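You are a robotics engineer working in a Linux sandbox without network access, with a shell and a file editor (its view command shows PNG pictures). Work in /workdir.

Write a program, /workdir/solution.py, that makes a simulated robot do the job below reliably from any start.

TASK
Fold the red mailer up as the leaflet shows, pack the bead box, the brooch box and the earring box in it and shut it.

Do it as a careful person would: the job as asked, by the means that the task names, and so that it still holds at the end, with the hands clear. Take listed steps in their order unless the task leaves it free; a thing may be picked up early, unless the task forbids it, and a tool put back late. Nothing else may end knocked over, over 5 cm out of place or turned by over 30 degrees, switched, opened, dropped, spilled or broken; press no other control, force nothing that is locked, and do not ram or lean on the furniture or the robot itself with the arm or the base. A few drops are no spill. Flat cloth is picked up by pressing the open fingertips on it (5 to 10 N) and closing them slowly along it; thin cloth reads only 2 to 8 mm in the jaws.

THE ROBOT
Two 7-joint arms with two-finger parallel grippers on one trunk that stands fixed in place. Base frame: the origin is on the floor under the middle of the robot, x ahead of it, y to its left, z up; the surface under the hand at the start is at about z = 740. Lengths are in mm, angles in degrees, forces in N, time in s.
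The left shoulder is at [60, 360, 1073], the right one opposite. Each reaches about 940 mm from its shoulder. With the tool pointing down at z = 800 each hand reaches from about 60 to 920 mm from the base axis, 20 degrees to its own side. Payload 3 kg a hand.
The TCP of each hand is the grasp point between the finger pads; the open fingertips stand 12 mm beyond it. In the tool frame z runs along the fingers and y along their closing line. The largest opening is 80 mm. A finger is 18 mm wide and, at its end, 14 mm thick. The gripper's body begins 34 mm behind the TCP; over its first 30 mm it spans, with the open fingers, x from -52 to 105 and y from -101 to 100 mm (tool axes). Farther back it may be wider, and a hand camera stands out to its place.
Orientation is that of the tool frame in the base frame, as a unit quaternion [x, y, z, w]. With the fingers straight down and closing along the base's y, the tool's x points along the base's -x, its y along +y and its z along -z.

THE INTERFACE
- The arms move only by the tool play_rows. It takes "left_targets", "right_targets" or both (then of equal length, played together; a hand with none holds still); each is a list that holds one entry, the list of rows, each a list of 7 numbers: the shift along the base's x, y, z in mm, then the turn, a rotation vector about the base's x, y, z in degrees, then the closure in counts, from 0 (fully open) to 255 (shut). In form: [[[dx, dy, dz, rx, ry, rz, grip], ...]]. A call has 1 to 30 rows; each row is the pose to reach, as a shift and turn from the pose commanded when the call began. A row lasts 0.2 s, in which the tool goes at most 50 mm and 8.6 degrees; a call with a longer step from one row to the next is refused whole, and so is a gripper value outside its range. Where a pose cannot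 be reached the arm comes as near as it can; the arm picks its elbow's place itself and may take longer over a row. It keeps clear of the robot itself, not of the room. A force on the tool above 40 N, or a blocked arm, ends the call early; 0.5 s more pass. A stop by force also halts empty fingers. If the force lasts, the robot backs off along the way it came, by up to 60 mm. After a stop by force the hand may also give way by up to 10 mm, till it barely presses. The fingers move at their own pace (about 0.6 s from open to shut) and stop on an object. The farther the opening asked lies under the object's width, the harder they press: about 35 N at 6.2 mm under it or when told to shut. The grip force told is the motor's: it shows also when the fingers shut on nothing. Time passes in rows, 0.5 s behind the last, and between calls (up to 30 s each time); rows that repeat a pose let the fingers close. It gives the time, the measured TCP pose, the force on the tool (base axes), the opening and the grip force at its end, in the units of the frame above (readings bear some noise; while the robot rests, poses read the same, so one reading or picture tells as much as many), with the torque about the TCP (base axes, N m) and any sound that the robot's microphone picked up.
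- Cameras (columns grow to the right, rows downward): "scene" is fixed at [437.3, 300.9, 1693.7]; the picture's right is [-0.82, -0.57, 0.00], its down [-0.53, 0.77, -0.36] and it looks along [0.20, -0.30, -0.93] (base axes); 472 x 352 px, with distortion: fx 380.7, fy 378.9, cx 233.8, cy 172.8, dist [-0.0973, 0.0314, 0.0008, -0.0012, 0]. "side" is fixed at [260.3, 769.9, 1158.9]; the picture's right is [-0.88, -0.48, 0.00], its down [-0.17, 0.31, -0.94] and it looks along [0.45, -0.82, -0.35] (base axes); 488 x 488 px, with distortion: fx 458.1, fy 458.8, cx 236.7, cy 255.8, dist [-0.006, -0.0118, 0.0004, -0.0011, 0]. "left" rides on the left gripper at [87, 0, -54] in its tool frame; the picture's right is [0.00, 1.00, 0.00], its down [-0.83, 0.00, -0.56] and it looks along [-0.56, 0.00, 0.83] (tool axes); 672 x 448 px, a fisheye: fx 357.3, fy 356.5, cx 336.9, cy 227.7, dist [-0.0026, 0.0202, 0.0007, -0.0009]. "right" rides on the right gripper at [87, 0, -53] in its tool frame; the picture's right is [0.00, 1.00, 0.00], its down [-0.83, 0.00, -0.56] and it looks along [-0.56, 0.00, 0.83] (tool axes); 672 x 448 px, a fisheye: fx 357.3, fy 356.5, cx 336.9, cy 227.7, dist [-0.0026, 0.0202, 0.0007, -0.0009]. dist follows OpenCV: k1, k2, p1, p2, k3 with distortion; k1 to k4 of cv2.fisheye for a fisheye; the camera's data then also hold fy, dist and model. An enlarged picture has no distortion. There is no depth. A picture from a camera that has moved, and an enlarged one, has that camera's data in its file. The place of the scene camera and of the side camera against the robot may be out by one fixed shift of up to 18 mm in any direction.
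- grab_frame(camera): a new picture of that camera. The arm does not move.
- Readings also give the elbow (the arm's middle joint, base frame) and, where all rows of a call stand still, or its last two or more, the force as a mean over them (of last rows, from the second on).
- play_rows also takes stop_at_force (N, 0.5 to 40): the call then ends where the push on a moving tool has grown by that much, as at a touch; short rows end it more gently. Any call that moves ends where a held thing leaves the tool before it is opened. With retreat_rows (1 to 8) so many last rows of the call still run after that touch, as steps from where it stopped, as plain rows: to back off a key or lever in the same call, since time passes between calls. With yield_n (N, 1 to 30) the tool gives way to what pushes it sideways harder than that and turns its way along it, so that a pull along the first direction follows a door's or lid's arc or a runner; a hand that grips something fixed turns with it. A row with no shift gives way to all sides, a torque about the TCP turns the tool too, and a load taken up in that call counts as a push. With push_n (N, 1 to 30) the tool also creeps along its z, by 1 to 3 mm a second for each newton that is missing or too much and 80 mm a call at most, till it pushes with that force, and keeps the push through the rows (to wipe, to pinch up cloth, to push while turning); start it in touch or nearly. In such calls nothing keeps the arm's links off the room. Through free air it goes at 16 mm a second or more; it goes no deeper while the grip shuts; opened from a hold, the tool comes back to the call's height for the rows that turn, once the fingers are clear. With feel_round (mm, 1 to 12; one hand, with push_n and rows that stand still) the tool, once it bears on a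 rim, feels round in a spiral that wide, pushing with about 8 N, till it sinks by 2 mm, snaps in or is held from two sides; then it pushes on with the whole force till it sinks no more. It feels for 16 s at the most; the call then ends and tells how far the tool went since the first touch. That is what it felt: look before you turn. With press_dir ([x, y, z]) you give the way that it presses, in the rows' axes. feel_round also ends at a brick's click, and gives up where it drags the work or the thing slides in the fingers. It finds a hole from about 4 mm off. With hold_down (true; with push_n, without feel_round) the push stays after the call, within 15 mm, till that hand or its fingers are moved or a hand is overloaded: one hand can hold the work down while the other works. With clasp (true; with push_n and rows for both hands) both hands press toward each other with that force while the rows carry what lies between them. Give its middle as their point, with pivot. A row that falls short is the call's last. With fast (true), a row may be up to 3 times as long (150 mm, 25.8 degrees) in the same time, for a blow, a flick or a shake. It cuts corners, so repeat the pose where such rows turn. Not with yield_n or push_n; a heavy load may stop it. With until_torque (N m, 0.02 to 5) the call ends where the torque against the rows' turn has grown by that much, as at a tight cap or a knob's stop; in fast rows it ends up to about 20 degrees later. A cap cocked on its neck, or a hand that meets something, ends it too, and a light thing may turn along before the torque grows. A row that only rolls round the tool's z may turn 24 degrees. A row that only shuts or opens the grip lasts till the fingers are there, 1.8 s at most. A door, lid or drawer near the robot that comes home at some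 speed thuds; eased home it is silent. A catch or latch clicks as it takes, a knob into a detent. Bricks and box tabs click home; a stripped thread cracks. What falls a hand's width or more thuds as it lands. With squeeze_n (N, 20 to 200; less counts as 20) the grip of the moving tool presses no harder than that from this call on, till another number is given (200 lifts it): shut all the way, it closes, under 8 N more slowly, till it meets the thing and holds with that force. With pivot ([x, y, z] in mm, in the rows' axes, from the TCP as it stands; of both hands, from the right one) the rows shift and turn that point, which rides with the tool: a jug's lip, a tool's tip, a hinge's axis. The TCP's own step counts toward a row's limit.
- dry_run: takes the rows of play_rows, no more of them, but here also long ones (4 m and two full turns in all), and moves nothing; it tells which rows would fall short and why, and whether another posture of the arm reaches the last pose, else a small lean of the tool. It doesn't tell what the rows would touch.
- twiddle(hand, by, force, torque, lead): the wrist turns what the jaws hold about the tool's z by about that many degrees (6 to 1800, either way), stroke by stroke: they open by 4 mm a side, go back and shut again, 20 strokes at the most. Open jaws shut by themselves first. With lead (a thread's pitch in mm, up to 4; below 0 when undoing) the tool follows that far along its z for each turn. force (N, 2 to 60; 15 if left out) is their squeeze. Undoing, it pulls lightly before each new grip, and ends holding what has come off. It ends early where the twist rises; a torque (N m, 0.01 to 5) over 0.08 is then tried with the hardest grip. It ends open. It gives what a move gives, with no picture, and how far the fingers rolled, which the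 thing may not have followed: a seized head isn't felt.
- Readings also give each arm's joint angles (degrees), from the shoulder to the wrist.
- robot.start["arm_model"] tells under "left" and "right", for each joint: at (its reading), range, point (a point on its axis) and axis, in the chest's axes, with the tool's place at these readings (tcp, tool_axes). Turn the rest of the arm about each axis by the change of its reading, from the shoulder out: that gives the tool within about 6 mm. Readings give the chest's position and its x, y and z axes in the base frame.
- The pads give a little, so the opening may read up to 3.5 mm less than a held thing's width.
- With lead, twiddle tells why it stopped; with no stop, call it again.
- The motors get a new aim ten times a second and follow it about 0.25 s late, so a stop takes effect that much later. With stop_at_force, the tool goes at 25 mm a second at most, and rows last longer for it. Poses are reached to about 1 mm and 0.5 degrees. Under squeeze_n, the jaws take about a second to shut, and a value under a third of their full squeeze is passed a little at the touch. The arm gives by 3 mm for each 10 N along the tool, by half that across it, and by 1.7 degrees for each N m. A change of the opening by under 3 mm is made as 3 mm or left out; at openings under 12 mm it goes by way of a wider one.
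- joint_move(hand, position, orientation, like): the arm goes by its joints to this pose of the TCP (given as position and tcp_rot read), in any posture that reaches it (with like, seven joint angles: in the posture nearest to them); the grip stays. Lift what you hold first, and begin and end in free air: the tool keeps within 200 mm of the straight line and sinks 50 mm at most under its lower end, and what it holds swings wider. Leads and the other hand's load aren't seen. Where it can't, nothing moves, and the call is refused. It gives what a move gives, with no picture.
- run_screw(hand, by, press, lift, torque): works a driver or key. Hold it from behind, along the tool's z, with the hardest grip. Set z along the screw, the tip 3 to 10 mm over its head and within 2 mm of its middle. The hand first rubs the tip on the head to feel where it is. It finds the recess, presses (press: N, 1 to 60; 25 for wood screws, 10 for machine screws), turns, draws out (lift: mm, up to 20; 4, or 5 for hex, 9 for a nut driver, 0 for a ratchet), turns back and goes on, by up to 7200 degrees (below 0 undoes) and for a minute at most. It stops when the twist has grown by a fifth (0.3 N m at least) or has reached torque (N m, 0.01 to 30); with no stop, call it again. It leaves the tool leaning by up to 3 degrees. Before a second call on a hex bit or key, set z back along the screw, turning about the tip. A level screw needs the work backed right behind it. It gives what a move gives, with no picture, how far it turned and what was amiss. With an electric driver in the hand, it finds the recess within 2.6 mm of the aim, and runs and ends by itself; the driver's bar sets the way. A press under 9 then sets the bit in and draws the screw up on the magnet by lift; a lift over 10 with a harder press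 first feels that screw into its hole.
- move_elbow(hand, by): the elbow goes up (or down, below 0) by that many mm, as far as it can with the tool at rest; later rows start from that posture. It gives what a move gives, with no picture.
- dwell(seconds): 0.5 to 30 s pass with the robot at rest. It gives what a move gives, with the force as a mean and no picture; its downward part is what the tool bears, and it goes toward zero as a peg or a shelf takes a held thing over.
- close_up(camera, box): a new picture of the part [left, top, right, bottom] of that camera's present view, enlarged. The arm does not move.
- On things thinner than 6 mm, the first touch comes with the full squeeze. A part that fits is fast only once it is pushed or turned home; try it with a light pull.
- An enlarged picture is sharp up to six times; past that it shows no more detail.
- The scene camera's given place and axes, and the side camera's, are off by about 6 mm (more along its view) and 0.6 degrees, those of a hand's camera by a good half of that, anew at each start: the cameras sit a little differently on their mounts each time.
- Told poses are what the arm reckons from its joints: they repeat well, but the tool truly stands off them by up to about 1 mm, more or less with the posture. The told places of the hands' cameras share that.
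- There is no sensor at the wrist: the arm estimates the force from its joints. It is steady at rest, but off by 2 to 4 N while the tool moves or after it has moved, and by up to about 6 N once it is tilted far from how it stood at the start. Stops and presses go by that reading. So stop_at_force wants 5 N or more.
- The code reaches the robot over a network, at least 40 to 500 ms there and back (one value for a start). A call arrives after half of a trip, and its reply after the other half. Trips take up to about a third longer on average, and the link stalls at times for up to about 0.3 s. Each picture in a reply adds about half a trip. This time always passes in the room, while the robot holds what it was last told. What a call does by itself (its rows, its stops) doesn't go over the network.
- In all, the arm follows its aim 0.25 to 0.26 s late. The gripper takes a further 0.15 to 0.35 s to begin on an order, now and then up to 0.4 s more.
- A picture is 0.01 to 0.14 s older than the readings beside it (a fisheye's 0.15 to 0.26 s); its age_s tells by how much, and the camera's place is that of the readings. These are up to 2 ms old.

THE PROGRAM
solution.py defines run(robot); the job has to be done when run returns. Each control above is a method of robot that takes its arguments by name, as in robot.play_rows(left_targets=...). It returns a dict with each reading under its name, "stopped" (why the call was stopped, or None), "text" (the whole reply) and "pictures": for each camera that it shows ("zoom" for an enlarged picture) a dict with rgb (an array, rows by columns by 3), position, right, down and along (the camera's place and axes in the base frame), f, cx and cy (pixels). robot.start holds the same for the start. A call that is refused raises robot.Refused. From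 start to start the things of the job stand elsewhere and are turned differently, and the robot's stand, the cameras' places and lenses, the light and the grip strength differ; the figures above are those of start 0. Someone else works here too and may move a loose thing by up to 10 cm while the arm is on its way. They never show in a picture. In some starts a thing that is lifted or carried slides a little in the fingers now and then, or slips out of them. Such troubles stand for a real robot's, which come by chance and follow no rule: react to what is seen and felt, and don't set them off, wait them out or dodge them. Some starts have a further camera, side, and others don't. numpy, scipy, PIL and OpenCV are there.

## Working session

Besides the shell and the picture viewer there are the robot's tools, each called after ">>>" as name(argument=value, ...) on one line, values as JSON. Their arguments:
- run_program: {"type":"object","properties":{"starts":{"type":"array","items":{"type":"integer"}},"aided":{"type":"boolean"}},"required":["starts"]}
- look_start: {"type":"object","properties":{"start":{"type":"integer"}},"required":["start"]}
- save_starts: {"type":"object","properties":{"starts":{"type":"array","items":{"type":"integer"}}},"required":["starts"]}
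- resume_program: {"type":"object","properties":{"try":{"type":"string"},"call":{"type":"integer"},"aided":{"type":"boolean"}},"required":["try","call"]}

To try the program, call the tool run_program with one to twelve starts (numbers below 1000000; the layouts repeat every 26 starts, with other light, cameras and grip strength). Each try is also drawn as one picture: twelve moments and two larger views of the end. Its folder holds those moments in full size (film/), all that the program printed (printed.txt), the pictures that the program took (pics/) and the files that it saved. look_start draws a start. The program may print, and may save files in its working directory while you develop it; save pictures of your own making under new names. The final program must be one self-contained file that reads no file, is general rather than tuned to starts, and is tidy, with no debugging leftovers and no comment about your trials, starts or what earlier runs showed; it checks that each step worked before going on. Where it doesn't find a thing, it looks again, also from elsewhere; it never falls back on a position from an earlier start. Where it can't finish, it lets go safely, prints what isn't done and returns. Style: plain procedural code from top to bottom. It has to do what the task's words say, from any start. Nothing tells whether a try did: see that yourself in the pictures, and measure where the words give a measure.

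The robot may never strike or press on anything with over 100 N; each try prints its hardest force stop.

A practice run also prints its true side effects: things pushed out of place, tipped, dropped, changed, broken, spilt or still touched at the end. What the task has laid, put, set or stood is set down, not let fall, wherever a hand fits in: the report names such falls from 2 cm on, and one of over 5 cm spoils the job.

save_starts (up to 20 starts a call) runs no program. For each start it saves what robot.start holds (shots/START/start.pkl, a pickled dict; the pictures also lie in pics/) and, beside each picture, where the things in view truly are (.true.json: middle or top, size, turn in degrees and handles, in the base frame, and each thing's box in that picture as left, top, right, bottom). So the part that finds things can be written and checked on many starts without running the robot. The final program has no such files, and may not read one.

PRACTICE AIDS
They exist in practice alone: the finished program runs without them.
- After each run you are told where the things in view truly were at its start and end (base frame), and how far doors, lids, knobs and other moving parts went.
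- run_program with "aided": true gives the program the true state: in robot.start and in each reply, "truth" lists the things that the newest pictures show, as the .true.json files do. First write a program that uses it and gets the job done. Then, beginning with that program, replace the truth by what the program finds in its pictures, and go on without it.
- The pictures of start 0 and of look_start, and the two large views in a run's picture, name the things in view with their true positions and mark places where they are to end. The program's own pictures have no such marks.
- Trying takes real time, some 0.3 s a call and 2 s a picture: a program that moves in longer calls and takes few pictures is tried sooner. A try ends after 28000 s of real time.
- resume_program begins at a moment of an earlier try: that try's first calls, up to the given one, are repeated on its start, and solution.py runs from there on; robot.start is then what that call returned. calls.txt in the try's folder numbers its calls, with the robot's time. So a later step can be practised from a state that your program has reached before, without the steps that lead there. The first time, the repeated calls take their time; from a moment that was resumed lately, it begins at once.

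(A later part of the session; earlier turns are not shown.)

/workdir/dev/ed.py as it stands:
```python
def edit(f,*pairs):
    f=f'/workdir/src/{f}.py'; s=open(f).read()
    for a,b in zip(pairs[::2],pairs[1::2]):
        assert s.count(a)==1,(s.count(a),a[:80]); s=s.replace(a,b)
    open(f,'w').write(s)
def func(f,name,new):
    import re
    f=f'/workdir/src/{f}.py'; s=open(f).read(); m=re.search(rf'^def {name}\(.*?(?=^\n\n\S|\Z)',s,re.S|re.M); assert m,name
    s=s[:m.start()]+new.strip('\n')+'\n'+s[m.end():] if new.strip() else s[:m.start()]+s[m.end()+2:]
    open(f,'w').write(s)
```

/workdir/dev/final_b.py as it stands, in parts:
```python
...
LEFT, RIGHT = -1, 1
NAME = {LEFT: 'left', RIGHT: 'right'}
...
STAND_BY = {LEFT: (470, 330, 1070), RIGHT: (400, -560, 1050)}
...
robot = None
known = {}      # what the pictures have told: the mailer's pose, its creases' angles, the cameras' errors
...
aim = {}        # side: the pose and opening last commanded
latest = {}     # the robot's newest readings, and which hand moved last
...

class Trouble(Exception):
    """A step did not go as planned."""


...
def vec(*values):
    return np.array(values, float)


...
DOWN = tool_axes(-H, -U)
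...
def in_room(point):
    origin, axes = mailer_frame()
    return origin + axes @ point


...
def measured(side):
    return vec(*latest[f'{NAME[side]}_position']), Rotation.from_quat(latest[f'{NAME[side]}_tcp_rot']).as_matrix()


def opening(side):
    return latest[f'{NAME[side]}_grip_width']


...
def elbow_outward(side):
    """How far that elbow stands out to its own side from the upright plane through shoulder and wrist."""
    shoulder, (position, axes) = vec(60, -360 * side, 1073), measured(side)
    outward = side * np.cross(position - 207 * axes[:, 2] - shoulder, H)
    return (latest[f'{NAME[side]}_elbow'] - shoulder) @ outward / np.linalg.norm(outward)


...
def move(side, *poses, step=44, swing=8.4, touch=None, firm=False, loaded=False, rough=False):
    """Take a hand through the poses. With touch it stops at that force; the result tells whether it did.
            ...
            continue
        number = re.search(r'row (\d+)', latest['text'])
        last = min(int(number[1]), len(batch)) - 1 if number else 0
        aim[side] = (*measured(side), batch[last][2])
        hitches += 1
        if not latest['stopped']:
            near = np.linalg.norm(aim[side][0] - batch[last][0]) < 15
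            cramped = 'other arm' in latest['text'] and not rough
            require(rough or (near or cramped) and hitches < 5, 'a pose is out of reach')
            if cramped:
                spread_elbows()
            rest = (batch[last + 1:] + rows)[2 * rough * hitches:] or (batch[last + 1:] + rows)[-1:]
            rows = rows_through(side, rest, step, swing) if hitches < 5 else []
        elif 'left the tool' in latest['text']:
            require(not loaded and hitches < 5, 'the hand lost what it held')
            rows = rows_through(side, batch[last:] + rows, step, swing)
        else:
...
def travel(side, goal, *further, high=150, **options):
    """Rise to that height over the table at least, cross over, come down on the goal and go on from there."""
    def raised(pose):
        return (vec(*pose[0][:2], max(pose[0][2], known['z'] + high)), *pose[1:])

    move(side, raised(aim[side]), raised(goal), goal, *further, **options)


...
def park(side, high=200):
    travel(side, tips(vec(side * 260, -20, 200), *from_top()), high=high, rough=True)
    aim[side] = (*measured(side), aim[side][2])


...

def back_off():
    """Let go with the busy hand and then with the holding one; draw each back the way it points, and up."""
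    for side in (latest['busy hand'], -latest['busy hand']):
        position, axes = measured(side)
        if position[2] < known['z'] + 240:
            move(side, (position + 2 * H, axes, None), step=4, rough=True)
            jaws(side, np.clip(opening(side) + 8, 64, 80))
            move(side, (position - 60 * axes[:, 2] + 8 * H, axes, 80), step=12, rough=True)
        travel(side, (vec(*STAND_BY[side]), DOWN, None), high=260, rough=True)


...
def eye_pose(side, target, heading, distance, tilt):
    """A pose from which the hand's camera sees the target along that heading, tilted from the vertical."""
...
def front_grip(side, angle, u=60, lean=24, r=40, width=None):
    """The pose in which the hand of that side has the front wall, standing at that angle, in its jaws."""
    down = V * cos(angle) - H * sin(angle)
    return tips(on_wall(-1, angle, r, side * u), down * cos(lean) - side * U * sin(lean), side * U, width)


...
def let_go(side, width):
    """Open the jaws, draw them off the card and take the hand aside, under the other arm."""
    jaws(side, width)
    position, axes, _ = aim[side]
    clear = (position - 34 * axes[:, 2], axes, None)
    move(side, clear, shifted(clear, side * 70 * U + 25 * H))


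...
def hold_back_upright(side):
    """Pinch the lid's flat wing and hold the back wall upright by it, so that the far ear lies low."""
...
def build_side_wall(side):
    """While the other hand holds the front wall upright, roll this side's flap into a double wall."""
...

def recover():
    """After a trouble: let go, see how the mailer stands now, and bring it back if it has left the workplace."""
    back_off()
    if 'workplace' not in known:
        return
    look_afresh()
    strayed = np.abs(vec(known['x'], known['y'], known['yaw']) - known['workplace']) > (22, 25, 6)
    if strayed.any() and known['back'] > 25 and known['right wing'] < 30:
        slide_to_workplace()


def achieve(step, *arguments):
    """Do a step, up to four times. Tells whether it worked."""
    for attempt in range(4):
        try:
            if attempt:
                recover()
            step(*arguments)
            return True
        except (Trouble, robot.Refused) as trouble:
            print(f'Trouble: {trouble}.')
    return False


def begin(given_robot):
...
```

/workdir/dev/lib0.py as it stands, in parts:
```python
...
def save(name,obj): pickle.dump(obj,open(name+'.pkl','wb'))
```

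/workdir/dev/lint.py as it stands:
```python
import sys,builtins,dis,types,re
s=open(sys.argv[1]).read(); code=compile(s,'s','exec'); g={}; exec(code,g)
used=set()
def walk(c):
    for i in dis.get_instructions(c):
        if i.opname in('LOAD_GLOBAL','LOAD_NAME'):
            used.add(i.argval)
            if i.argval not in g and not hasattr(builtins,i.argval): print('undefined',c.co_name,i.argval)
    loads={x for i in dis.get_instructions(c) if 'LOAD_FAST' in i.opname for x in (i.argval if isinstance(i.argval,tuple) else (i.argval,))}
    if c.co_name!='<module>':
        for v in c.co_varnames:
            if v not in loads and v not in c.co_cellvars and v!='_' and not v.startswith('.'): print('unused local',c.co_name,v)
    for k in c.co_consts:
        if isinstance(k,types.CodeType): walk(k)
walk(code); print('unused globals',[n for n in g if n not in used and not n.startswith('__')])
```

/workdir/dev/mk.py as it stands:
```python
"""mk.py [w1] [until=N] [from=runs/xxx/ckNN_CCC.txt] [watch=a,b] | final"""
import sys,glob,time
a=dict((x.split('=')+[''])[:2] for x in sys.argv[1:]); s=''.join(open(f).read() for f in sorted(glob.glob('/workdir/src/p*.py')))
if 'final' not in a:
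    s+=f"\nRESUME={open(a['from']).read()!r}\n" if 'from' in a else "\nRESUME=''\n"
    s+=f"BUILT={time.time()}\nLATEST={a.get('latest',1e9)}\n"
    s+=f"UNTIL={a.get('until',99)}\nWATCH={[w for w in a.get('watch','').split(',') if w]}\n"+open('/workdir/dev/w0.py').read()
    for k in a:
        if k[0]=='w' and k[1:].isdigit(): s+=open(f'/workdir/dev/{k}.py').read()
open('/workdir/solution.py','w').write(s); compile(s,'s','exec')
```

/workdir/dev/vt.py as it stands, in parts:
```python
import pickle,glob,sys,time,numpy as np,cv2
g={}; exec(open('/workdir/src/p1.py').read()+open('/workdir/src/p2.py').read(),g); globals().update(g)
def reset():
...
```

```bash
cd /workdir; ls runs/040_start164 runs/040_start164/film; cmp solution.py dev/final_b.py && echo same; python - <<'E'
from PIL import Image, ImageDraw
import glob
ss=[162,174,178,156,159,163,164,166,169,171,177,180]
im=Image.open('/workdir/runs/040_start162/film.png'); print(im.size)
W=Image.new('RGB',(4*480,3*360))
for i,s in enumerate(ss):
    f=sorted(glob.glob(f'/workdir/runs/040_start{s}/pics/*_right.png'))[-1]
    t=Image.open(f).convert('RGB').resize((480,320)); d=ImageDraw.Draw(t); d.text((5,5),str(s),fill=(255,255,0))
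    W.paste(t,((i%4)*480,(i//4)*360))
W.save('/workdir/v/end040.png')
E
grep -n -v play_rows runs/040_start164/calls.txt | sed -n 25,120p | cut -c1-80 | tr '\n' ';'; echo; for s in 162 174 178 156 159 163 164 166 169 171 177 180; do echo -n "$s: "; grep -c move_elbow runs/040_start$s/calls.txt; done
```

```text
runs/040_start164:
calls.txt
film
film.png
pics
printed.txt
solution.py

runs/040_start164/film:
00_0s.png
01_26s.png
02_82s.png
03_108s.png
04_157s.png
05_201s.png
06_284s.png
07_356s.png
08_491s.png
09_612s.png
10_795s.png
11_845s.png
same
(1280, 1000)
134:134 356.1 s dwell;138:138 373.4 s dwell;141:141 382.9 s grab_frame;146:146 396.1 s grab_frame;157:157 427.8 s dwell;160:160 436.9 s grab_frame;201:201 516.1 s grab_frame;203:203 520.8 s grab_frame;214:214 550.5 s dwell;217:217 559.4 s grab_frame;227:227 577.5 s move_elbow;228:228 578.5 s move_elbow;230:230 580.5 s move_elbow;231:231 581.5 s move_elbow;233:233 583.5 s move_elbow;234:234 584.6 s move_elbow;236:236 586.6 s move_elbow;237:237 587.6 s move_elbow;239:239 589.6 s move_elbow;240:240 590.7 s move_elbow;251:251 611.9 s grab_frame;254:254 618.2 s grab_frame;257:257 627.5 s grab_frame;272:272 657.0 s move_elbow;273:273 658.0 s move_elbow;275:275 660.0 s move_elbow;276:276 661.1 s move_elbow;278:278 663.0 s move_elbow;279:279 664.1 s move_elbow;281:281 666.0 s move_elbow;282:282 667.1 s move_elbow;284:284 669.1 s move_elbow;285:285 670.2 s move_elbow;296:296 691.2 s grab_frame;299:299 698.3 s grab_frame;302:302 707.1 s grab_frame;317:317 734.9 s move_elbow;318:318 736.0 s move_elbow;320:320 738.0 s move_elbow;321:321 739.0 s move_elbow;323:323 741.1 s move_elbow;324:324 742.2 s move_elbow;326:326 744.1 s move_elbow;327:327 745.2 s move_elbow;329:329 747.2 s move_elbow;330:330 748.2 s move_elbow;341:341 769.3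 s grab_frame;344:344 776.3 s grab_frame;347:347 786.5 s grab_frame;362:362 814.3 s move_elbow;363:363 815.3 s move_elbow;365:365 817.3 s move_elbow;366:366 818.4 s move_elbow;368:368 820.3 s move_elbow;369:369 821.4 s move_elbow;371:371 823.4 s move_elbow;372:372 824.4 s move_elbow;374:374 826.4 s move_elbow;375:375 827.4 s move_elbow;
162: 0
174: 0
178: 0
156: 8
159: 8
163: 0
164: 40
166: 2
169: 0
171: 0
177: 0
180: 0
```

View /workdir/v/end040.png

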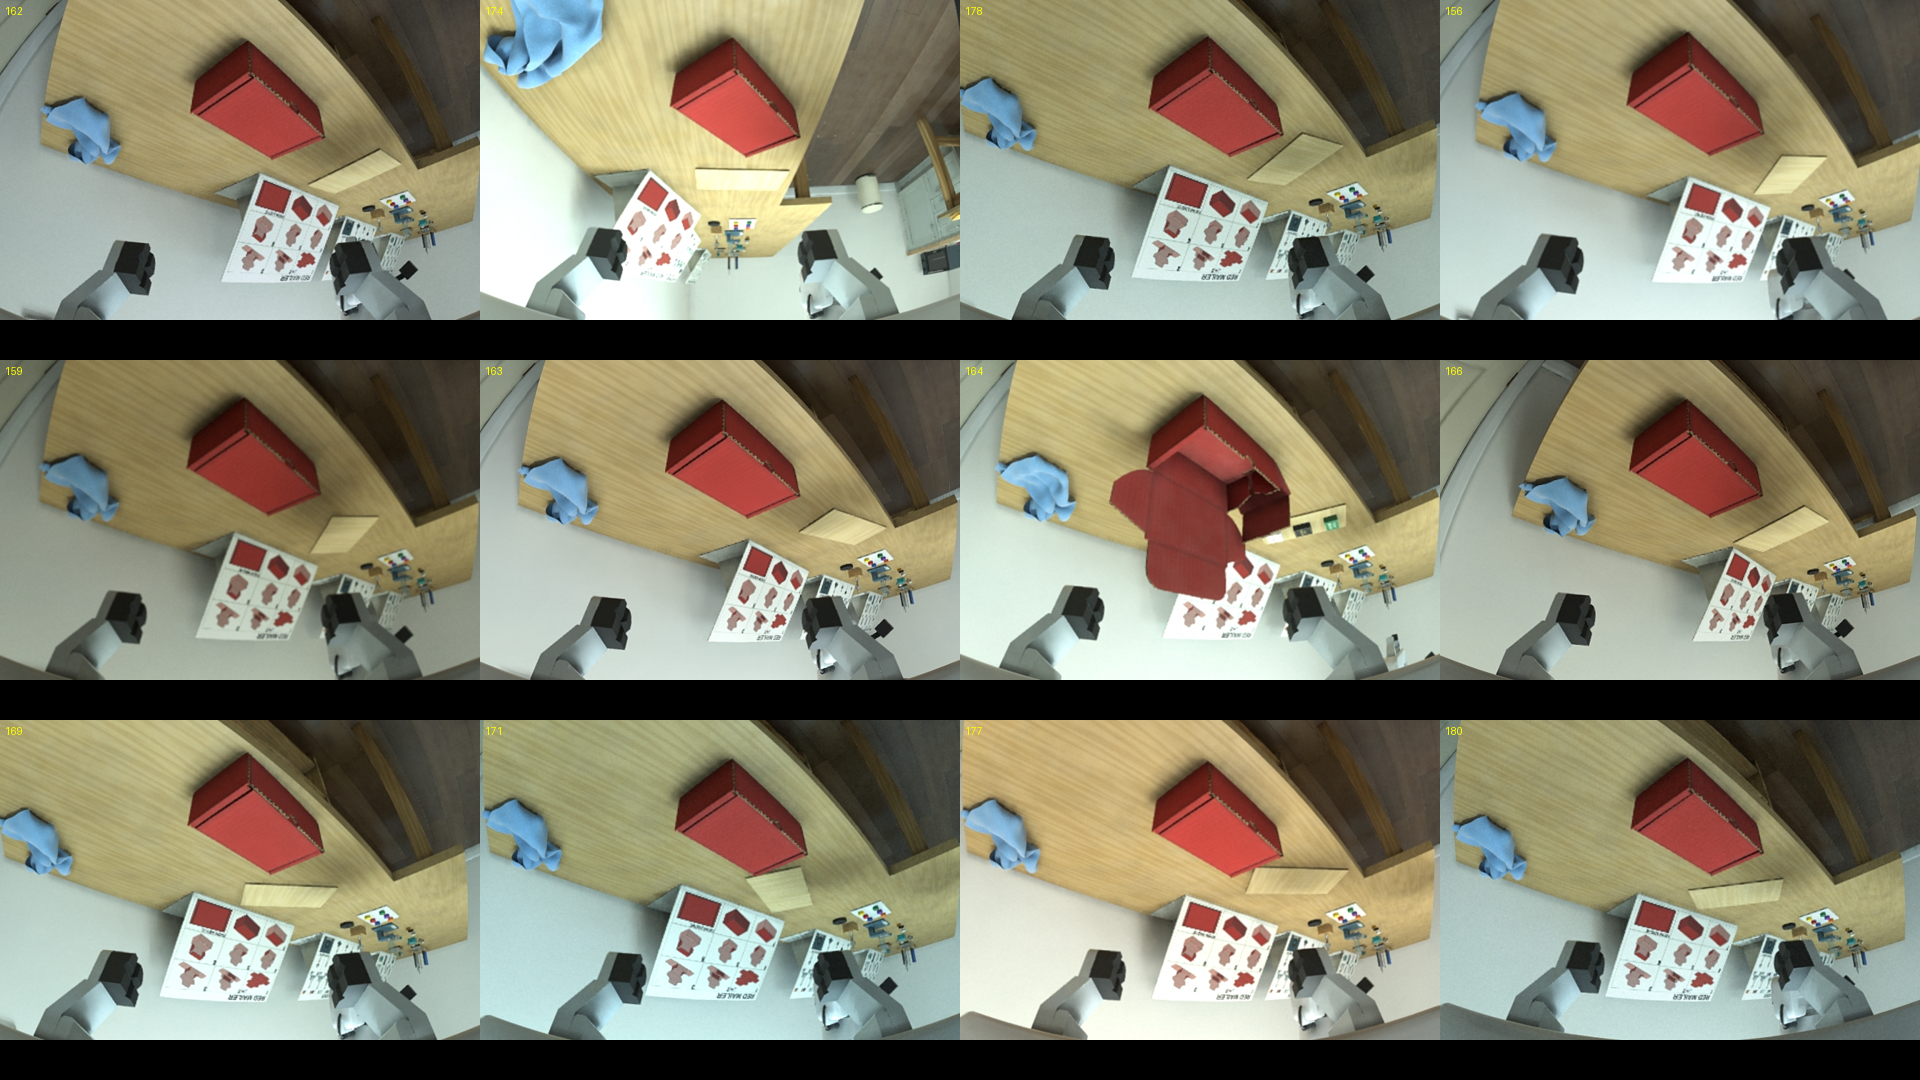

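View /workdir/runs/040_start164/film.png

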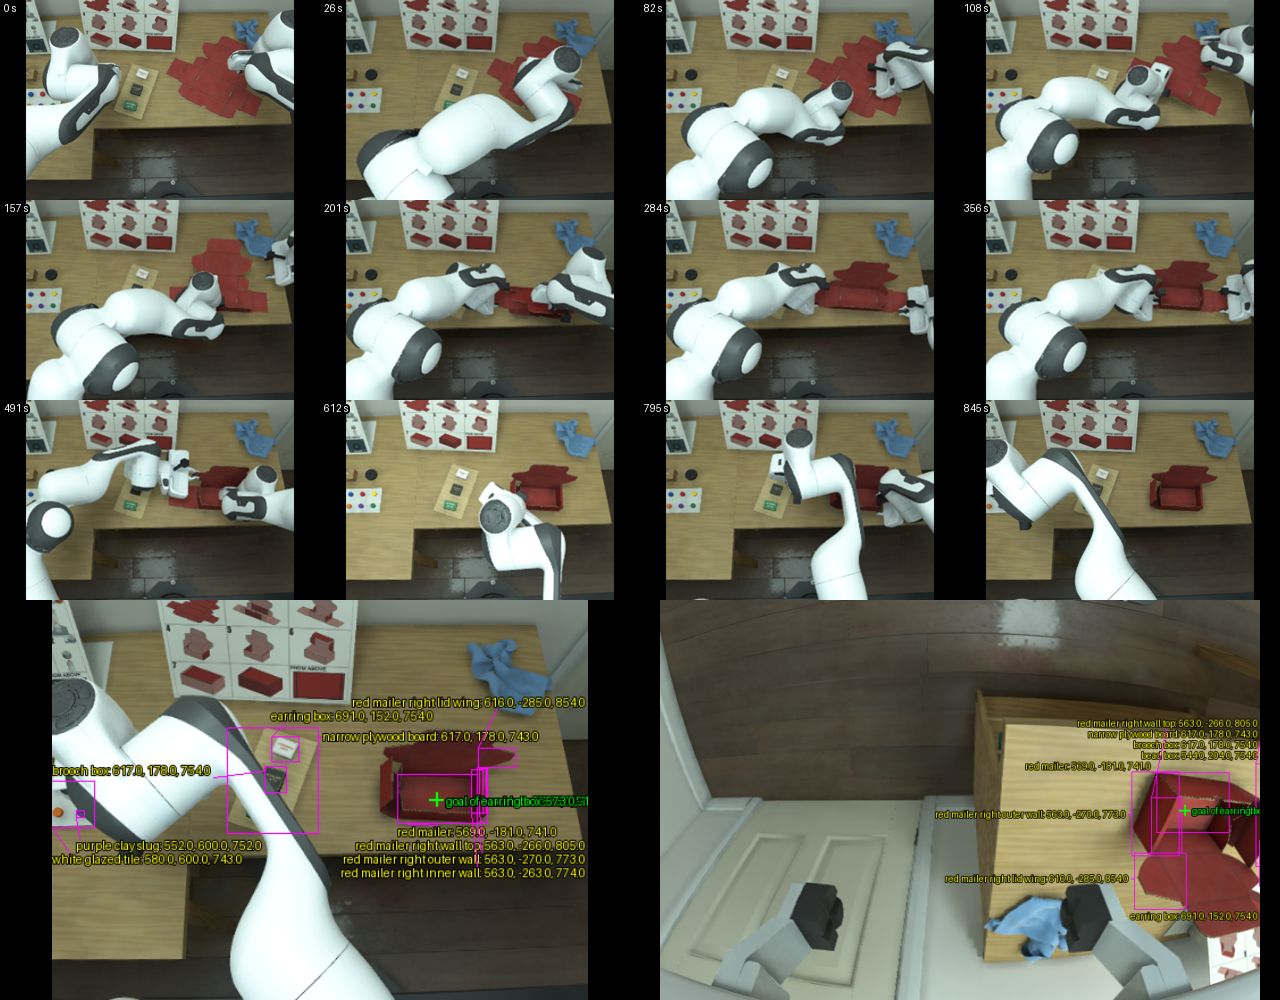

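```bash
cd /workdir/dev; cp -r ../src ../src_b; python - <<'E'
from ed import *
edit('p3','''def back_off():''','''def unwind():
    """Take both arms, with their hands standing by in free air, back to a posture like the one they began in."""
    for side, name in NAME.items():
        try:
            latest.update(robot.joint_move(hand=name, position=list(STAND_BY[side]), orientation=[0, 1, 0, 0],
                                           like=list(robot.start[f'{name}_joint angles'])))
        except robot.Refused as refusal:
            print(f'The {name} arm keeps its posture: {refusal}')
        aim[side] = (*measured(side), aim[side][2])


def back_off():''',
"hitches < 5, 'a pose is out of reach')", "hitches < 5, OUT_OF_REACH)")
edit('p4','''def recover():
    """After a trouble: let go, see how the mailer stands now, and bring it back if it has left the workplace."""
    back_off()
''','''def recover(troubles):
    """After a trouble: let go, see how the mailer stands now, and bring it back if it has left the workplace."""
    back_off()
    if troubles.count(OUT_OF_REACH) > 1:
        unwind()
''','''    for attempt in range(4):
        try:
            if attempt:
                recover()
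''','''    troubles = []
    while len(troubles) < 4:
        try:
            if troubles:
                recover(troubles)
''','''            print(f'Trouble: {trouble}.')
''','''            print(f'Trouble: {trouble}.')
            troubles.append(str(trouble))
''')
edit('p1','''class Trouble''','''OUT_OF_REACH = 'a pose is out of reach'


class Trouble''')
E
python mk.py final; python lint.py ../solution.py; cp ../solution.py final_c.py; diff final_b.py final_c.py | head -30; grep -n "^STAND_BY\|^DOWN" final_c.py; grep -n -B8 "^OUT_OF_REACH" final_c.py
cat >> ../solution.py <<'E'


def out(w):
    print(w, round(latest['clock']), [round(elbow_outward(s)) for s in NAME], [np.round(latest[f'{NAME[s]}_joint angles']).astype(int).tolist() for s in NAME])
def wait(s): pass
def look(side, *a, **k):
    risen = 1
    pose = eye_pose(side, in_room(vec(side * 30, 15, 65)), side * 42, 355, 52)
    travel(side, pose, pose, pose, high=260, rough=True); aim[side] = (*measured(side), 80); out(f'look {side}')
def look_afresh():
    for side in NAME:
        look(side); move(side, (vec(*STAND_BY[side]), DOWN, None), rough=True)
_require = require
def require(c, w):
    if 'jaws' not in w and 'flap' not in w: _require(c, w)
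def squeeze_wall(side):
    out('ROLLED'); raise SystemError
count = [0]
def attempt():
    count[0] += 1
    if latest['clock'] > 215: raise KeyError
    try:
        build_side_wall(LEFT)
    except SystemError:
        if count[0] < 3: raise Trouble(OUT_OF_REACH)
    except Trouble:
        out('FAILED'); raise
_unwind = unwind
def unwind():
    out('before unwind'); _unwind(); out('after unwind'); print([np.round(measured(s)[0]).tolist() for s in NAME], [opening(s) for s in NAME], latest['stopped'])


def run(given_robot):
    begin(given_robot)
    known.update(x=569, y=-181, yaw=-94, z=742, back=88, front=88, workplace=vec(569, -181, -94))
    out('start')
    travel(LEFT, front_grip(LEFT, 90, width=3)); out('holder')
    let_go(LEFT, 36); hold_back_upright(LEFT); out('held')
    park(RIGHT); let_go(LEFT, 36); park(LEFT); out('parked')
    try:
        attempt()
    except Trouble:
        pass
    known['left wall top'] = 47
    back_off(); out('backed off')
    if elbow_outward(LEFT) > -120:
        like = np.array(latest['left_joint angles']) + (55, 0, -55, 0, 0, 0, 0)
        try:
            latest.update(robot.joint_move(hand='left', position=list(STAND_BY[LEFT]), orientation=[0, 1, 0, 0], like=like.tolist()))
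        except robot.Refused as r:
            print('refused', r)
        out('forced')
    recover([OUT_OF_REACH] * 2)
    count[0] = 5
    try:
        attempt()
    except (Trouble, KeyError) as t:
        print('T', t)
E
```

```text
unused globals ['run']
56a57,59
> OUT_OF_REACH = 'a pose is out of reach'
> 
> 
700c703
<             require(rough or (near or cramped) and hitches < 5, 'a pose is out of reach')
---
>             require(rough or (near or cramped) and hitches < 5, OUT_OF_REACH)
769a773,783
> def unwind():
>     """Take both arms, with their hands standing by in free air, back to a posture like the one they began in."""
>     for side, name in NAME.items():
>         try:
>             latest.update(robot.joint_move(hand=name, position=list(STAND_BY[side]), orientation=[0, 1, 0, 0],
>                                            like=list(robot.start[f'{name}_joint angles'])))
>         except robot.Refused as refusal:
>             print(f'The {name} arm keeps its posture: {refusal}')
>         aim[side] = (*measured(side), aim[side][2])
> 
> 
1595c1609
< def recover():
---
> def recover(troubles):
1597a1612,1613
>     if troubles.count(OUT_OF_REACH) > 1:
>         unwind()
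1608c1624,1625
<     for attempt in range(4):
---
38:STAND_BY = {LEFT: (470, 330, 1070), RIGHT: (400, -560, 1050)}
96:DOWN = tool_axes(-H, -U)
49-robot = None
50-known = {}      # what the pictures have told: the mailer's pose, its creases' angles, the cameras' errors
51-boxes = {}      # name: where that box was last seen
52-aim = {}        # side: the pose and opening last commanded
53-latest = {}     # the robot's newest readings, and which hand moved last
54-sounds = []     # the clicks heard lately
55-
56-
57:OUT_OF_REACH = 'a pose is out of reach'
```

>>> resume_program(try="040_start164", call=0, aided=true)

```text
refused: call: 1 to 384 in that try
```

```bash
cd /workdir; cp solution.py dev/probe_c.py; cp dev/final_b.py solution.py
```

```text
(no output)
```

```bash
cd /workdir; cp dev/probe_c.py solution.py
```

```text
(no output)
```

>>> resume_program(try="040_start164", call=1, aided=true)

```text
start 164: the program ran to its end; ended at 160 s after 71 calls; force stops 0; side effects: none; picture: runs/041_start164/film.png
truly, at the start (base frame, mm): red mailer middle [631.0, -169.0, 742.0], turned -119.0 degrees; bead box middle [544.0, 204.0, 754.0], turned 75.0 degrees; red mailer inside top [635.0, -171.0, 743.0], turned -119.0 degrees; brooch box middle [617.0, 178.0, 754.0], turned 70.0 degrees; earring box middle [691.0, 152.0, 754.0], turned 66.0 degrees; red mailer right outer wall middle [572.0, -274.0, 742.0], turned to -0.0 degrees (shut 90.0, open 0.0); red mailer right wall top middle [555.0, -305.0, 742.0], turned to 0.0 degrees (shut 90.0, open 0.0); red mailer right front ear middle [507.0, -223.0, 742.0], turned to -0.0 degrees (shut 90.0, open 0.0); narrow plywood board middle [617.0, 178.0, 743.0], turned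 70.0 degrees; red mailer right back ear middle [650.0, -303.0, 742.0], turned to -0.0 degrees (shut 90.0, open 0.0); red mailer right inner wall middle [539.0, -334.0, 742.0], turned to 0.0 degrees (shut 90.0, open 0.0); red mailer front wall middle [559.0, -129.0, 742.0], turned to 0.0 degrees (shut 90.0, open 0.0); red mailer back wall middle [704.0, -210.0, 742.0], turned to 0.1 degrees (shut 90.0, open 0.0); red mailer right lid wing middle [725.0, -337.0, 742.0], turned to -0.0 degrees (shut 90.0, open 0.0); red mailer lid middle [774.0, -250.0, 742.0], turned to 0.2 degrees (shut 90.0, open 0.0); green clay slug middle [552.0, 545.0, 752.0], turned -90.0 degrees
truly, at the end (base frame, mm): red mailer middle [631.0, -169.0, 742.0], turned -119.0 degrees; bead box middle [544.0, 204.0, 754.0], turned 75.0 degrees; red mailer inside top [635.0, -171.0, 743.0], turned -119.0 degrees; brooch box middle [617.0, 178.0, 754.0], turned 70.0 degrees; earring box middle [691.0, 152.0, 754.0], turned 66.0 degrees; red mailer front wall middle [559.0, -129.0, 742.0], turned to 0.0 degrees (shut 90.0, open 0.0); red mailer right front ear middle [507.0, -223.0, 742.0], turned to -0.0 degrees (shut 90.0, open 0.0); red mailer right outer wall middle [572.0, -274.0, 742.0], turned to -0.0 degrees (shut 90.0, open 0.0); red mailer right wall top middle [555.0, -305.0, 742.0], turned to 0.0 degrees (shut 90.0, open 0.0); red mailer left front ear middle [613.0, -36.0, 742.0], turned to 0.0 degrees (shut 90.0, open 0.0); red mailer right inner wall middle [539.0, -334.0, 742.0], turned to 0.0 degrees (shut 90.0, open 0.0); red mailer left outer wall middle [690.0, -65.0, 742.0], turned to -0.0 degrees (shut 90.0, open 0.0); red mailer right back ear middle [650.0, -303.0, 742.0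], turned to -0.0 degrees (shut 90.0, open 0.0); red mailer left wall top middle [707.0, -34.0, 742.0], turned to -0.0 degrees (shut 90.0, open 0.0); red mailer back wall middle [704.0, -210.0, 742.0], turned to 0.1 degrees (shut 90.0, open 0.0); red mailer left inner wall middle [723.0, -5.0, 742.0], turned to -0.0 degrees (shut 90.0, open 0.0)
truly, parts that move: red mailer right outer wall turns from 90 (shut) to 0 (open) degrees: -0 at the start, -0 to -0 on the way, -0 at the end; red mailer right wall top turns from 90 (shut) to 0 (open) degrees: 0 at the start, 0 to 0 on the way, 0 at the end; red mailer right front ear turns from 90 (shut) to 0 (open) degrees: -0 at the start, -0 to -0 on the way, -0 at the end; red mailer right back ear turns from 90 (shut) to 0 (open) degrees: -0 at the start, -0 to -0 on the way, -0 at the end; red mailer right inner wall turns from 90 (shut) to 0 (open) degrees: 0 at the start, 0 to 0 on the way, 0 at the end; red mailer front wall turns from 90 (shut) to 0 (open) degrees: 0 at the start, 0 to 0 on the way, 0 at the end; red mailer back wall turns from 90 (shut) to 0 (open) degrees: 0.1 at the start, 0.1 to 0.1 on the way, 0.1 at the end; red mailer right lid wing turns from 90 (shut) to 0 (open) degrees: -0 at the start, -0 to -0 on the way, -0 at the end
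start 3 [-19, 1] [[12, -17, 12, 136, 4, 60, 22], [8, 2, 5, 126, 0, 53, 13]]
holder 8 [55, 1] [[21, 43, 24, 111, 14, 16, -69], [8, 2, 5, 126, 0, 53, 13]]
held 23 [72, 1] [[-1, 53, 30, 96, 85, 58, 34], [8, 2, 5, 126, 0, 53, 13]]
parked 34 [16, 1] [[16, 14, 14, 119, -4, 47, 28], [-3, -2, -6, 140, 0, 42, -5]]
look -1 37 [-6, 1] [[22, -3, 23, 142, -2, 14, 5], [-3, -2, -6, 140, 0, 42, -5]]
look -1 70 [-16, -13] [[2, -4, 44, 142, 4, 14, 1], [4, 21, 9, 140, 60, 23, -130]]
ROLLED 90 [-27, -13] [[51, 47, -9, 93, 11, 40, 33], [4, 21, 9, 140, 59, 23, -129]]
backed off 108 [-24, -1] [[52, 35, -10, 96, 8, 49, 34], [-31, -26, 0, 148, 0, 57, -30]]
forced 111 [92, -1] [[41, -29, -34, 143, -18, 63, 19], [-31, -26, 0, 148, 0, 57, -30]]
before unwind 116 [147, -1] [[38, -33, -67, 99, -31, 94, -24], [-31, -26, 0, 148, 0, 57, -30]]
after unwind 120 [0, 60] [[4, -24, 0, 143, 0, 60, 4], [-7, -28, -22, 148, -12, 59, -21]]
[[470.0, 330.0, 1070.0], [400.0, -560.0, 1050.0]] [79.9, 77.6] None
look -1 124 [-7, 59] [[24, -3, 21, 142, -1, 14, 4], [-7, -28, -22, 148, -12, 58, -21]]
look 1 130 [-2, 94] [[3, -24, 1, 143, 0, 60, 4], [24, -35, -27, 166, 8, 25, -50]]
look -1 136 [-6, 55] [[23, -3, 22, 141, 0, 14, 3], [-9, -27, -21, 148, -11, 58, -21]]
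ROLLED 160 [-27, -65] [[51, 47, -9, 93, 10, 41, 33], [32, 22, -19, 139, 70, 32, -135]]
```

```bash
cd /workdir; cp dev/final_b.py solution.py
```

```text
(no output)
```

```bash
cd /workdir/dev; python - <<'E'
from ed import *
edit('p1',"""OUT_OF_REACH = 'a pose is out of reach'


class Trouble""","class Trouble")
s=open('/workdir/src/p1.py').read()
import re
m=re.search(r'^STAND_BY = .*\n',s,re.M)
open('/workdir/src/p1.py','w').write(s[:m.end()]+"OUT_OF_REACH = 'a pose is out of reach'\n"+s[m.end():])
edit('p3','''    """Take both arms, with their hands standing by in free air, back to a posture like the one they began in."""
    for side, name in NAME.items():
''','''    """Let both hands stand by in free air, and take the arms back to a posture like the one they began in."""
    for side, name in NAME.items():
        move(side, (vec(*STAND_BY[side]), DOWN, None), rough=True)
''')
E
python mk.py final; python lint.py ../solution.py; awk 'length>120' ../solution.py; cp ../solution.py final_c.py; diff final_b.py final_c.py
cat >> ../solution.py <<'E'


def run(given_robot):
    begin(given_robot)
    n = []
    def step():
        n.append(1)
        print(len(n), [np.round(measured(s)[0]).tolist() for s in NAME], [np.round(aim[s][0]).tolist() for s in NAME], [np.round(latest[f'{NAME[s]}_joint angles']).astype(int).tolist() for s in NAME])
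        if len(n) == 2:
            latest.update(robot.joint_move(hand='left', position=list(STAND_BY[LEFT]), orientation=[0, 1, 0, 0], like=[-60, -30, 70, 140, 30, 60, 0]))
            print('forced', round(elbow_outward(LEFT)), latest['left_joint angles'])
        require(len(n) > 2, OUT_OF_REACH)
    print(achieve(step), round(elbow_outward(LEFT)))
    def bad():
        raise Trouble('x')
    print(achieve(bad))
E
```

```text
unused globals ['run']
38a39
> OUT_OF_REACH = 'a pose is out of reach'
700c701
<             require(rough or (near or cramped) and hitches < 5, 'a pose is out of reach')
---
>             require(rough or (near or cramped) and hitches < 5, OUT_OF_REACH)
769a771,782
> def unwind():
>     """Let both hands stand by in free air, and take the arms back to a posture like the one they began in."""
>     for side, name in NAME.items():
>         move(side, (vec(*STAND_BY[side]), DOWN, None), rough=True)
>         try:
>             latest.update(robot.joint_move(hand=name, position=list(STAND_BY[side]), orientation=[0, 1, 0, 0],
>                                            like=list(robot.start[f'{name}_joint angles'])))
>         except robot.Refused as refusal:
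>             print(f'The {name} arm keeps its posture: {refusal}')
>         aim[side] = (*measured(side), aim[side][2])
> 
> 
1595c1608
< def recover():
---
> def recover(troubles):
1597a1611,1612
>     if troubles.count(OUT_OF_REACH) > 1:
>         unwind()
1608c1623,1624
<     for attempt in range(4):
---
>     troubles = []
>     while len(troubles) < 4:
1610,1611c1626,1627
<             if attempt:
<                 recover()
---
>             if troubles:
>                 recover(troubles)
1615a1632
>             troubles.append(str(trouble))
```

>>> resume_program(try="040_start164", call=1, aided=false)

```text
start 164: the program ran to its end; ended at 26 s after 15 calls; force stops 0; side effects: none; picture: runs/042_start164/film.png
truly, at the start (base frame, mm): red mailer middle [631.0, -169.0, 742.0], turned -119.0 degrees; bead box middle [544.0, 204.0, 754.0], turned 75.0 degrees; red mailer inside top [635.0, -171.0, 743.0], turned -119.0 degrees; brooch box middle [617.0, 178.0, 754.0], turned 70.0 degrees; earring box middle [691.0, 152.0, 754.0], turned 66.0 degrees; red mailer right outer wall middle [572.0, -274.0, 742.0], turned to -0.0 degrees (shut 90.0, open 0.0); red mailer right wall top middle [555.0, -305.0, 742.0], turned to 0.0 degrees (shut 90.0, open 0.0); red mailer right front ear middle [507.0, -223.0, 742.0], turned to -0.0 degrees (shut 90.0, open 0.0); narrow plywood board middle [617.0, 178.0, 743.0], turned 70.0 degrees; red mailer right back ear middle [650.0, -303.0, 742.0], turned to -0.0 degrees (shut 90.0, open 0.0); red mailer right inner wall middle [539.0, -334.0, 742.0], turned to 0.0 degrees (shut 90.0, open 0.0); red mailer front wall middle [559.0, -129.0, 742.0], turned to 0.0 degrees (shut 90.0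, open 0.0); red mailer back wall middle [704.0, -210.0, 742.0], turned to 0.1 degrees (shut 90.0, open 0.0); red mailer right lid wing middle [725.0, -337.0, 742.0], turned to -0.0 degrees (shut 90.0, open 0.0); red mailer lid middle [774.0, -250.0, 742.0], turned to 0.2 degrees (shut 90.0, open 0.0); green clay slug middle [552.0, 545.0, 752.0], turned -90.0 degrees
truly, at the end (base frame, mm): red mailer middle [631.0, -169.0, 742.0], turned -119.0 degrees; bead box middle [544.0, 204.0, 754.0], turned 75.0 degrees; red mailer inside top [635.0, -171.0, 743.0], turned -119.0 degrees; brooch box middle [617.0, 178.0, 754.0], turned 70.0 degrees; earring box middle [691.0, 152.0, 754.0], turned 66.0 degrees; narrow plywood board middle [617.0, 178.0, 743.0], turned 70.0 degrees; green clay slug middle [552.0, 545.0, 752.0], turned -90.0 degrees; red mailer right inner wall middle [539.0, -334.0, 742.0], turned to 0.0 degrees (shut 90.0, open 0.0); yellow clay slug middle [608.0, 545.0, 752.0], turned -90.0 degrees; purple clay slug middle [552.0, 600.0, 752.0], turned -90.0 degrees; red mailer right wall top middle [555.0, -305.0, 742.0], turned to 0.0 degrees (shut 90.0, open 0.0); white glazed tile middle [580.0, 600.0, 743.0], turned -90.0 degrees; red clay slug middle [608.0, 600.0, 752.0], turned -90.0 degrees
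truly, parts that move: red mailer right outer wall turns from 90 (shut) to 0 (open) degrees: -0 at the start, -0 to -0 on the way, -0 at the end; red mailer right wall top turns from 90 (shut) to 0 (open) degrees: 0 at the start, 0 to 0 on the way, 0 at the end; red mailer right front ear turns from 90 (shut) to 0 (open) degrees: -0 at the start, -0 to -0 on the way, -0 at the end; red mailer right back ear turns from 90 (shut) to 0 (open) degrees: -0 at the start, -0 to -0 on the way, -0 at the end; red mailer right inner wall turns from 90 (shut) to 0 (open) degrees: 0 at the start, 0 to 0 on the way, 0 at the end; red mailer front wall turns from 90 (shut) to 0 (open) degrees: 0 at the start, 0 to 0 on the way, 0 at the end; red mailer back wall turns from 90 (shut) to 0 (open) degrees: 0.1 at the start, 0.1 to 0.1 on the way, 0.1 at the end; red mailer right lid wing turns from 90 (shut) to 0 (open) degrees: -0 at the start, -0 to -0 on the way, -0 at the end
1 [[470.0, 170.0, 1070.0], [582.0, -243.0, 1012.0]] [[470.0, 170.0, 1070.0], [582.0, -243.0, 1012.0]] [[12, -17, 12, 136, 4, 60, 22], [8, 2, 5, 126, 0, 53, 13]]
Trouble: a pose is out of reach.
2 [[470.0, 329.0, 1070.0], [400.0, -560.0, 1050.0]] [[470.0, 330.0, 1070.0], [400.0, -560.0, 1050.0]] [[5, -24, 0, 143, 0, 60, 4], [-11, -27, -18, 148, -10, 58, -23]]
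forced -163 [-51.9, -38.1, 50.1, 141.7, 30.7, 68.2, -21.3]
Trouble: a pose is out of reach.
3 [[470.0, 330.0, 1070.0], [400.0, -561.0, 1050.0]] [[470.0, 330.0, 1069.0], [400.0, -561.0, 1050.0]] [[4, -24, 0, 143, 0, 60, 4], [-7, -28, -22, 148, -12, 58, -21]]
True 0
Trouble: x.
Trouble: x.
Trouble: x.
Trouble: x.
False
```

```bash
cd /workdir; cp dev/final_b.py solution.py
```

```text
(no output)
```

```bash
cd /workdir; cp dev/final_c.py solution.py; python dev/lint.py solution.py; python -c "import solution; print('ok', solution.run.__code__.co_firstlineno)"; grep -c "^def run" solution.py; tail -64 solution.py
```

```text
unused globals ['run']
ok 1647
1

# ---------------------------------------------------------------- the job

def recover(troubles):
    """After a trouble: let go, see how the mailer stands now, and bring it back if it has left the workplace."""
    back_off()
    if troubles.count(OUT_OF_REACH) > 1:
        unwind()
    if 'workplace' not in known:
        return
    look_afresh()
    strayed = np.abs(vec(known['x'], known['y'], known['yaw']) - known['workplace']) > (22, 25, 6)
    if strayed.any() and known['back'] > 25 and known['right wing'] < 30:
        slide_to_workplace()


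def achieve(step, *arguments):
    """Do a step, up to four times. Tells whether it worked."""
    troubles = []
    while len(troubles) < 4:
        try:
            if troubles:
                recover(troubles)
            step(*arguments)
            return True
        except (Trouble, robot.Refused) as trouble:
            print(f'Trouble: {trouble}.')
            troubles.append(str(trouble))
    return False


def begin(given_robot):
    global robot
    robot = given_robot
    latest.update(robot.start, **{'busy hand': LEFT})
    aim.update({side: (*measured(side), opening(side)) for side in NAME})
    boxes.clear()
    known.clear()
    known.update(dict.fromkeys(CREASES + mount_keys(LEFT) + mount_keys(RIGHT) + ['x', 'y', 'packed area'], 0.0))
    known.update(yaw=-90.0, z=TABLE)


def run(given_robot):
    begin(given_robot)
    steps = [('finding the mailer', find_blank),
             ('starting the front and back walls', start_folding),
             ('the front and back walls and the right ears', stand_ends_up, RIGHT),
             ('the left ears', stand_ends_up, LEFT),
             ('the right wall', build_side_wall, RIGHT),
             ('the left wall', build_side_wall, LEFT),
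             ('placing the mailer for packing', place_for_packing),
             *[(f'packing the {name}', pack_box, name) for name in BOX_PLACE],
             ('placing the mailer for shutting', place_for_shutting),
             ('shutting the lid', shut_mailer)]
    while steps and achieve(*steps[0][1:]):
        steps.pop(0)
    if steps:
        try:
            back_off()
        except (Trouble, robot.Refused) as trouble:
            print(f'Trouble while letting go: {trouble}.')
        print('Not done: ' + '; '.join(step[0] for step in steps) + '.')
    else:
        print('The mailer is folded, packed and shut.')
```

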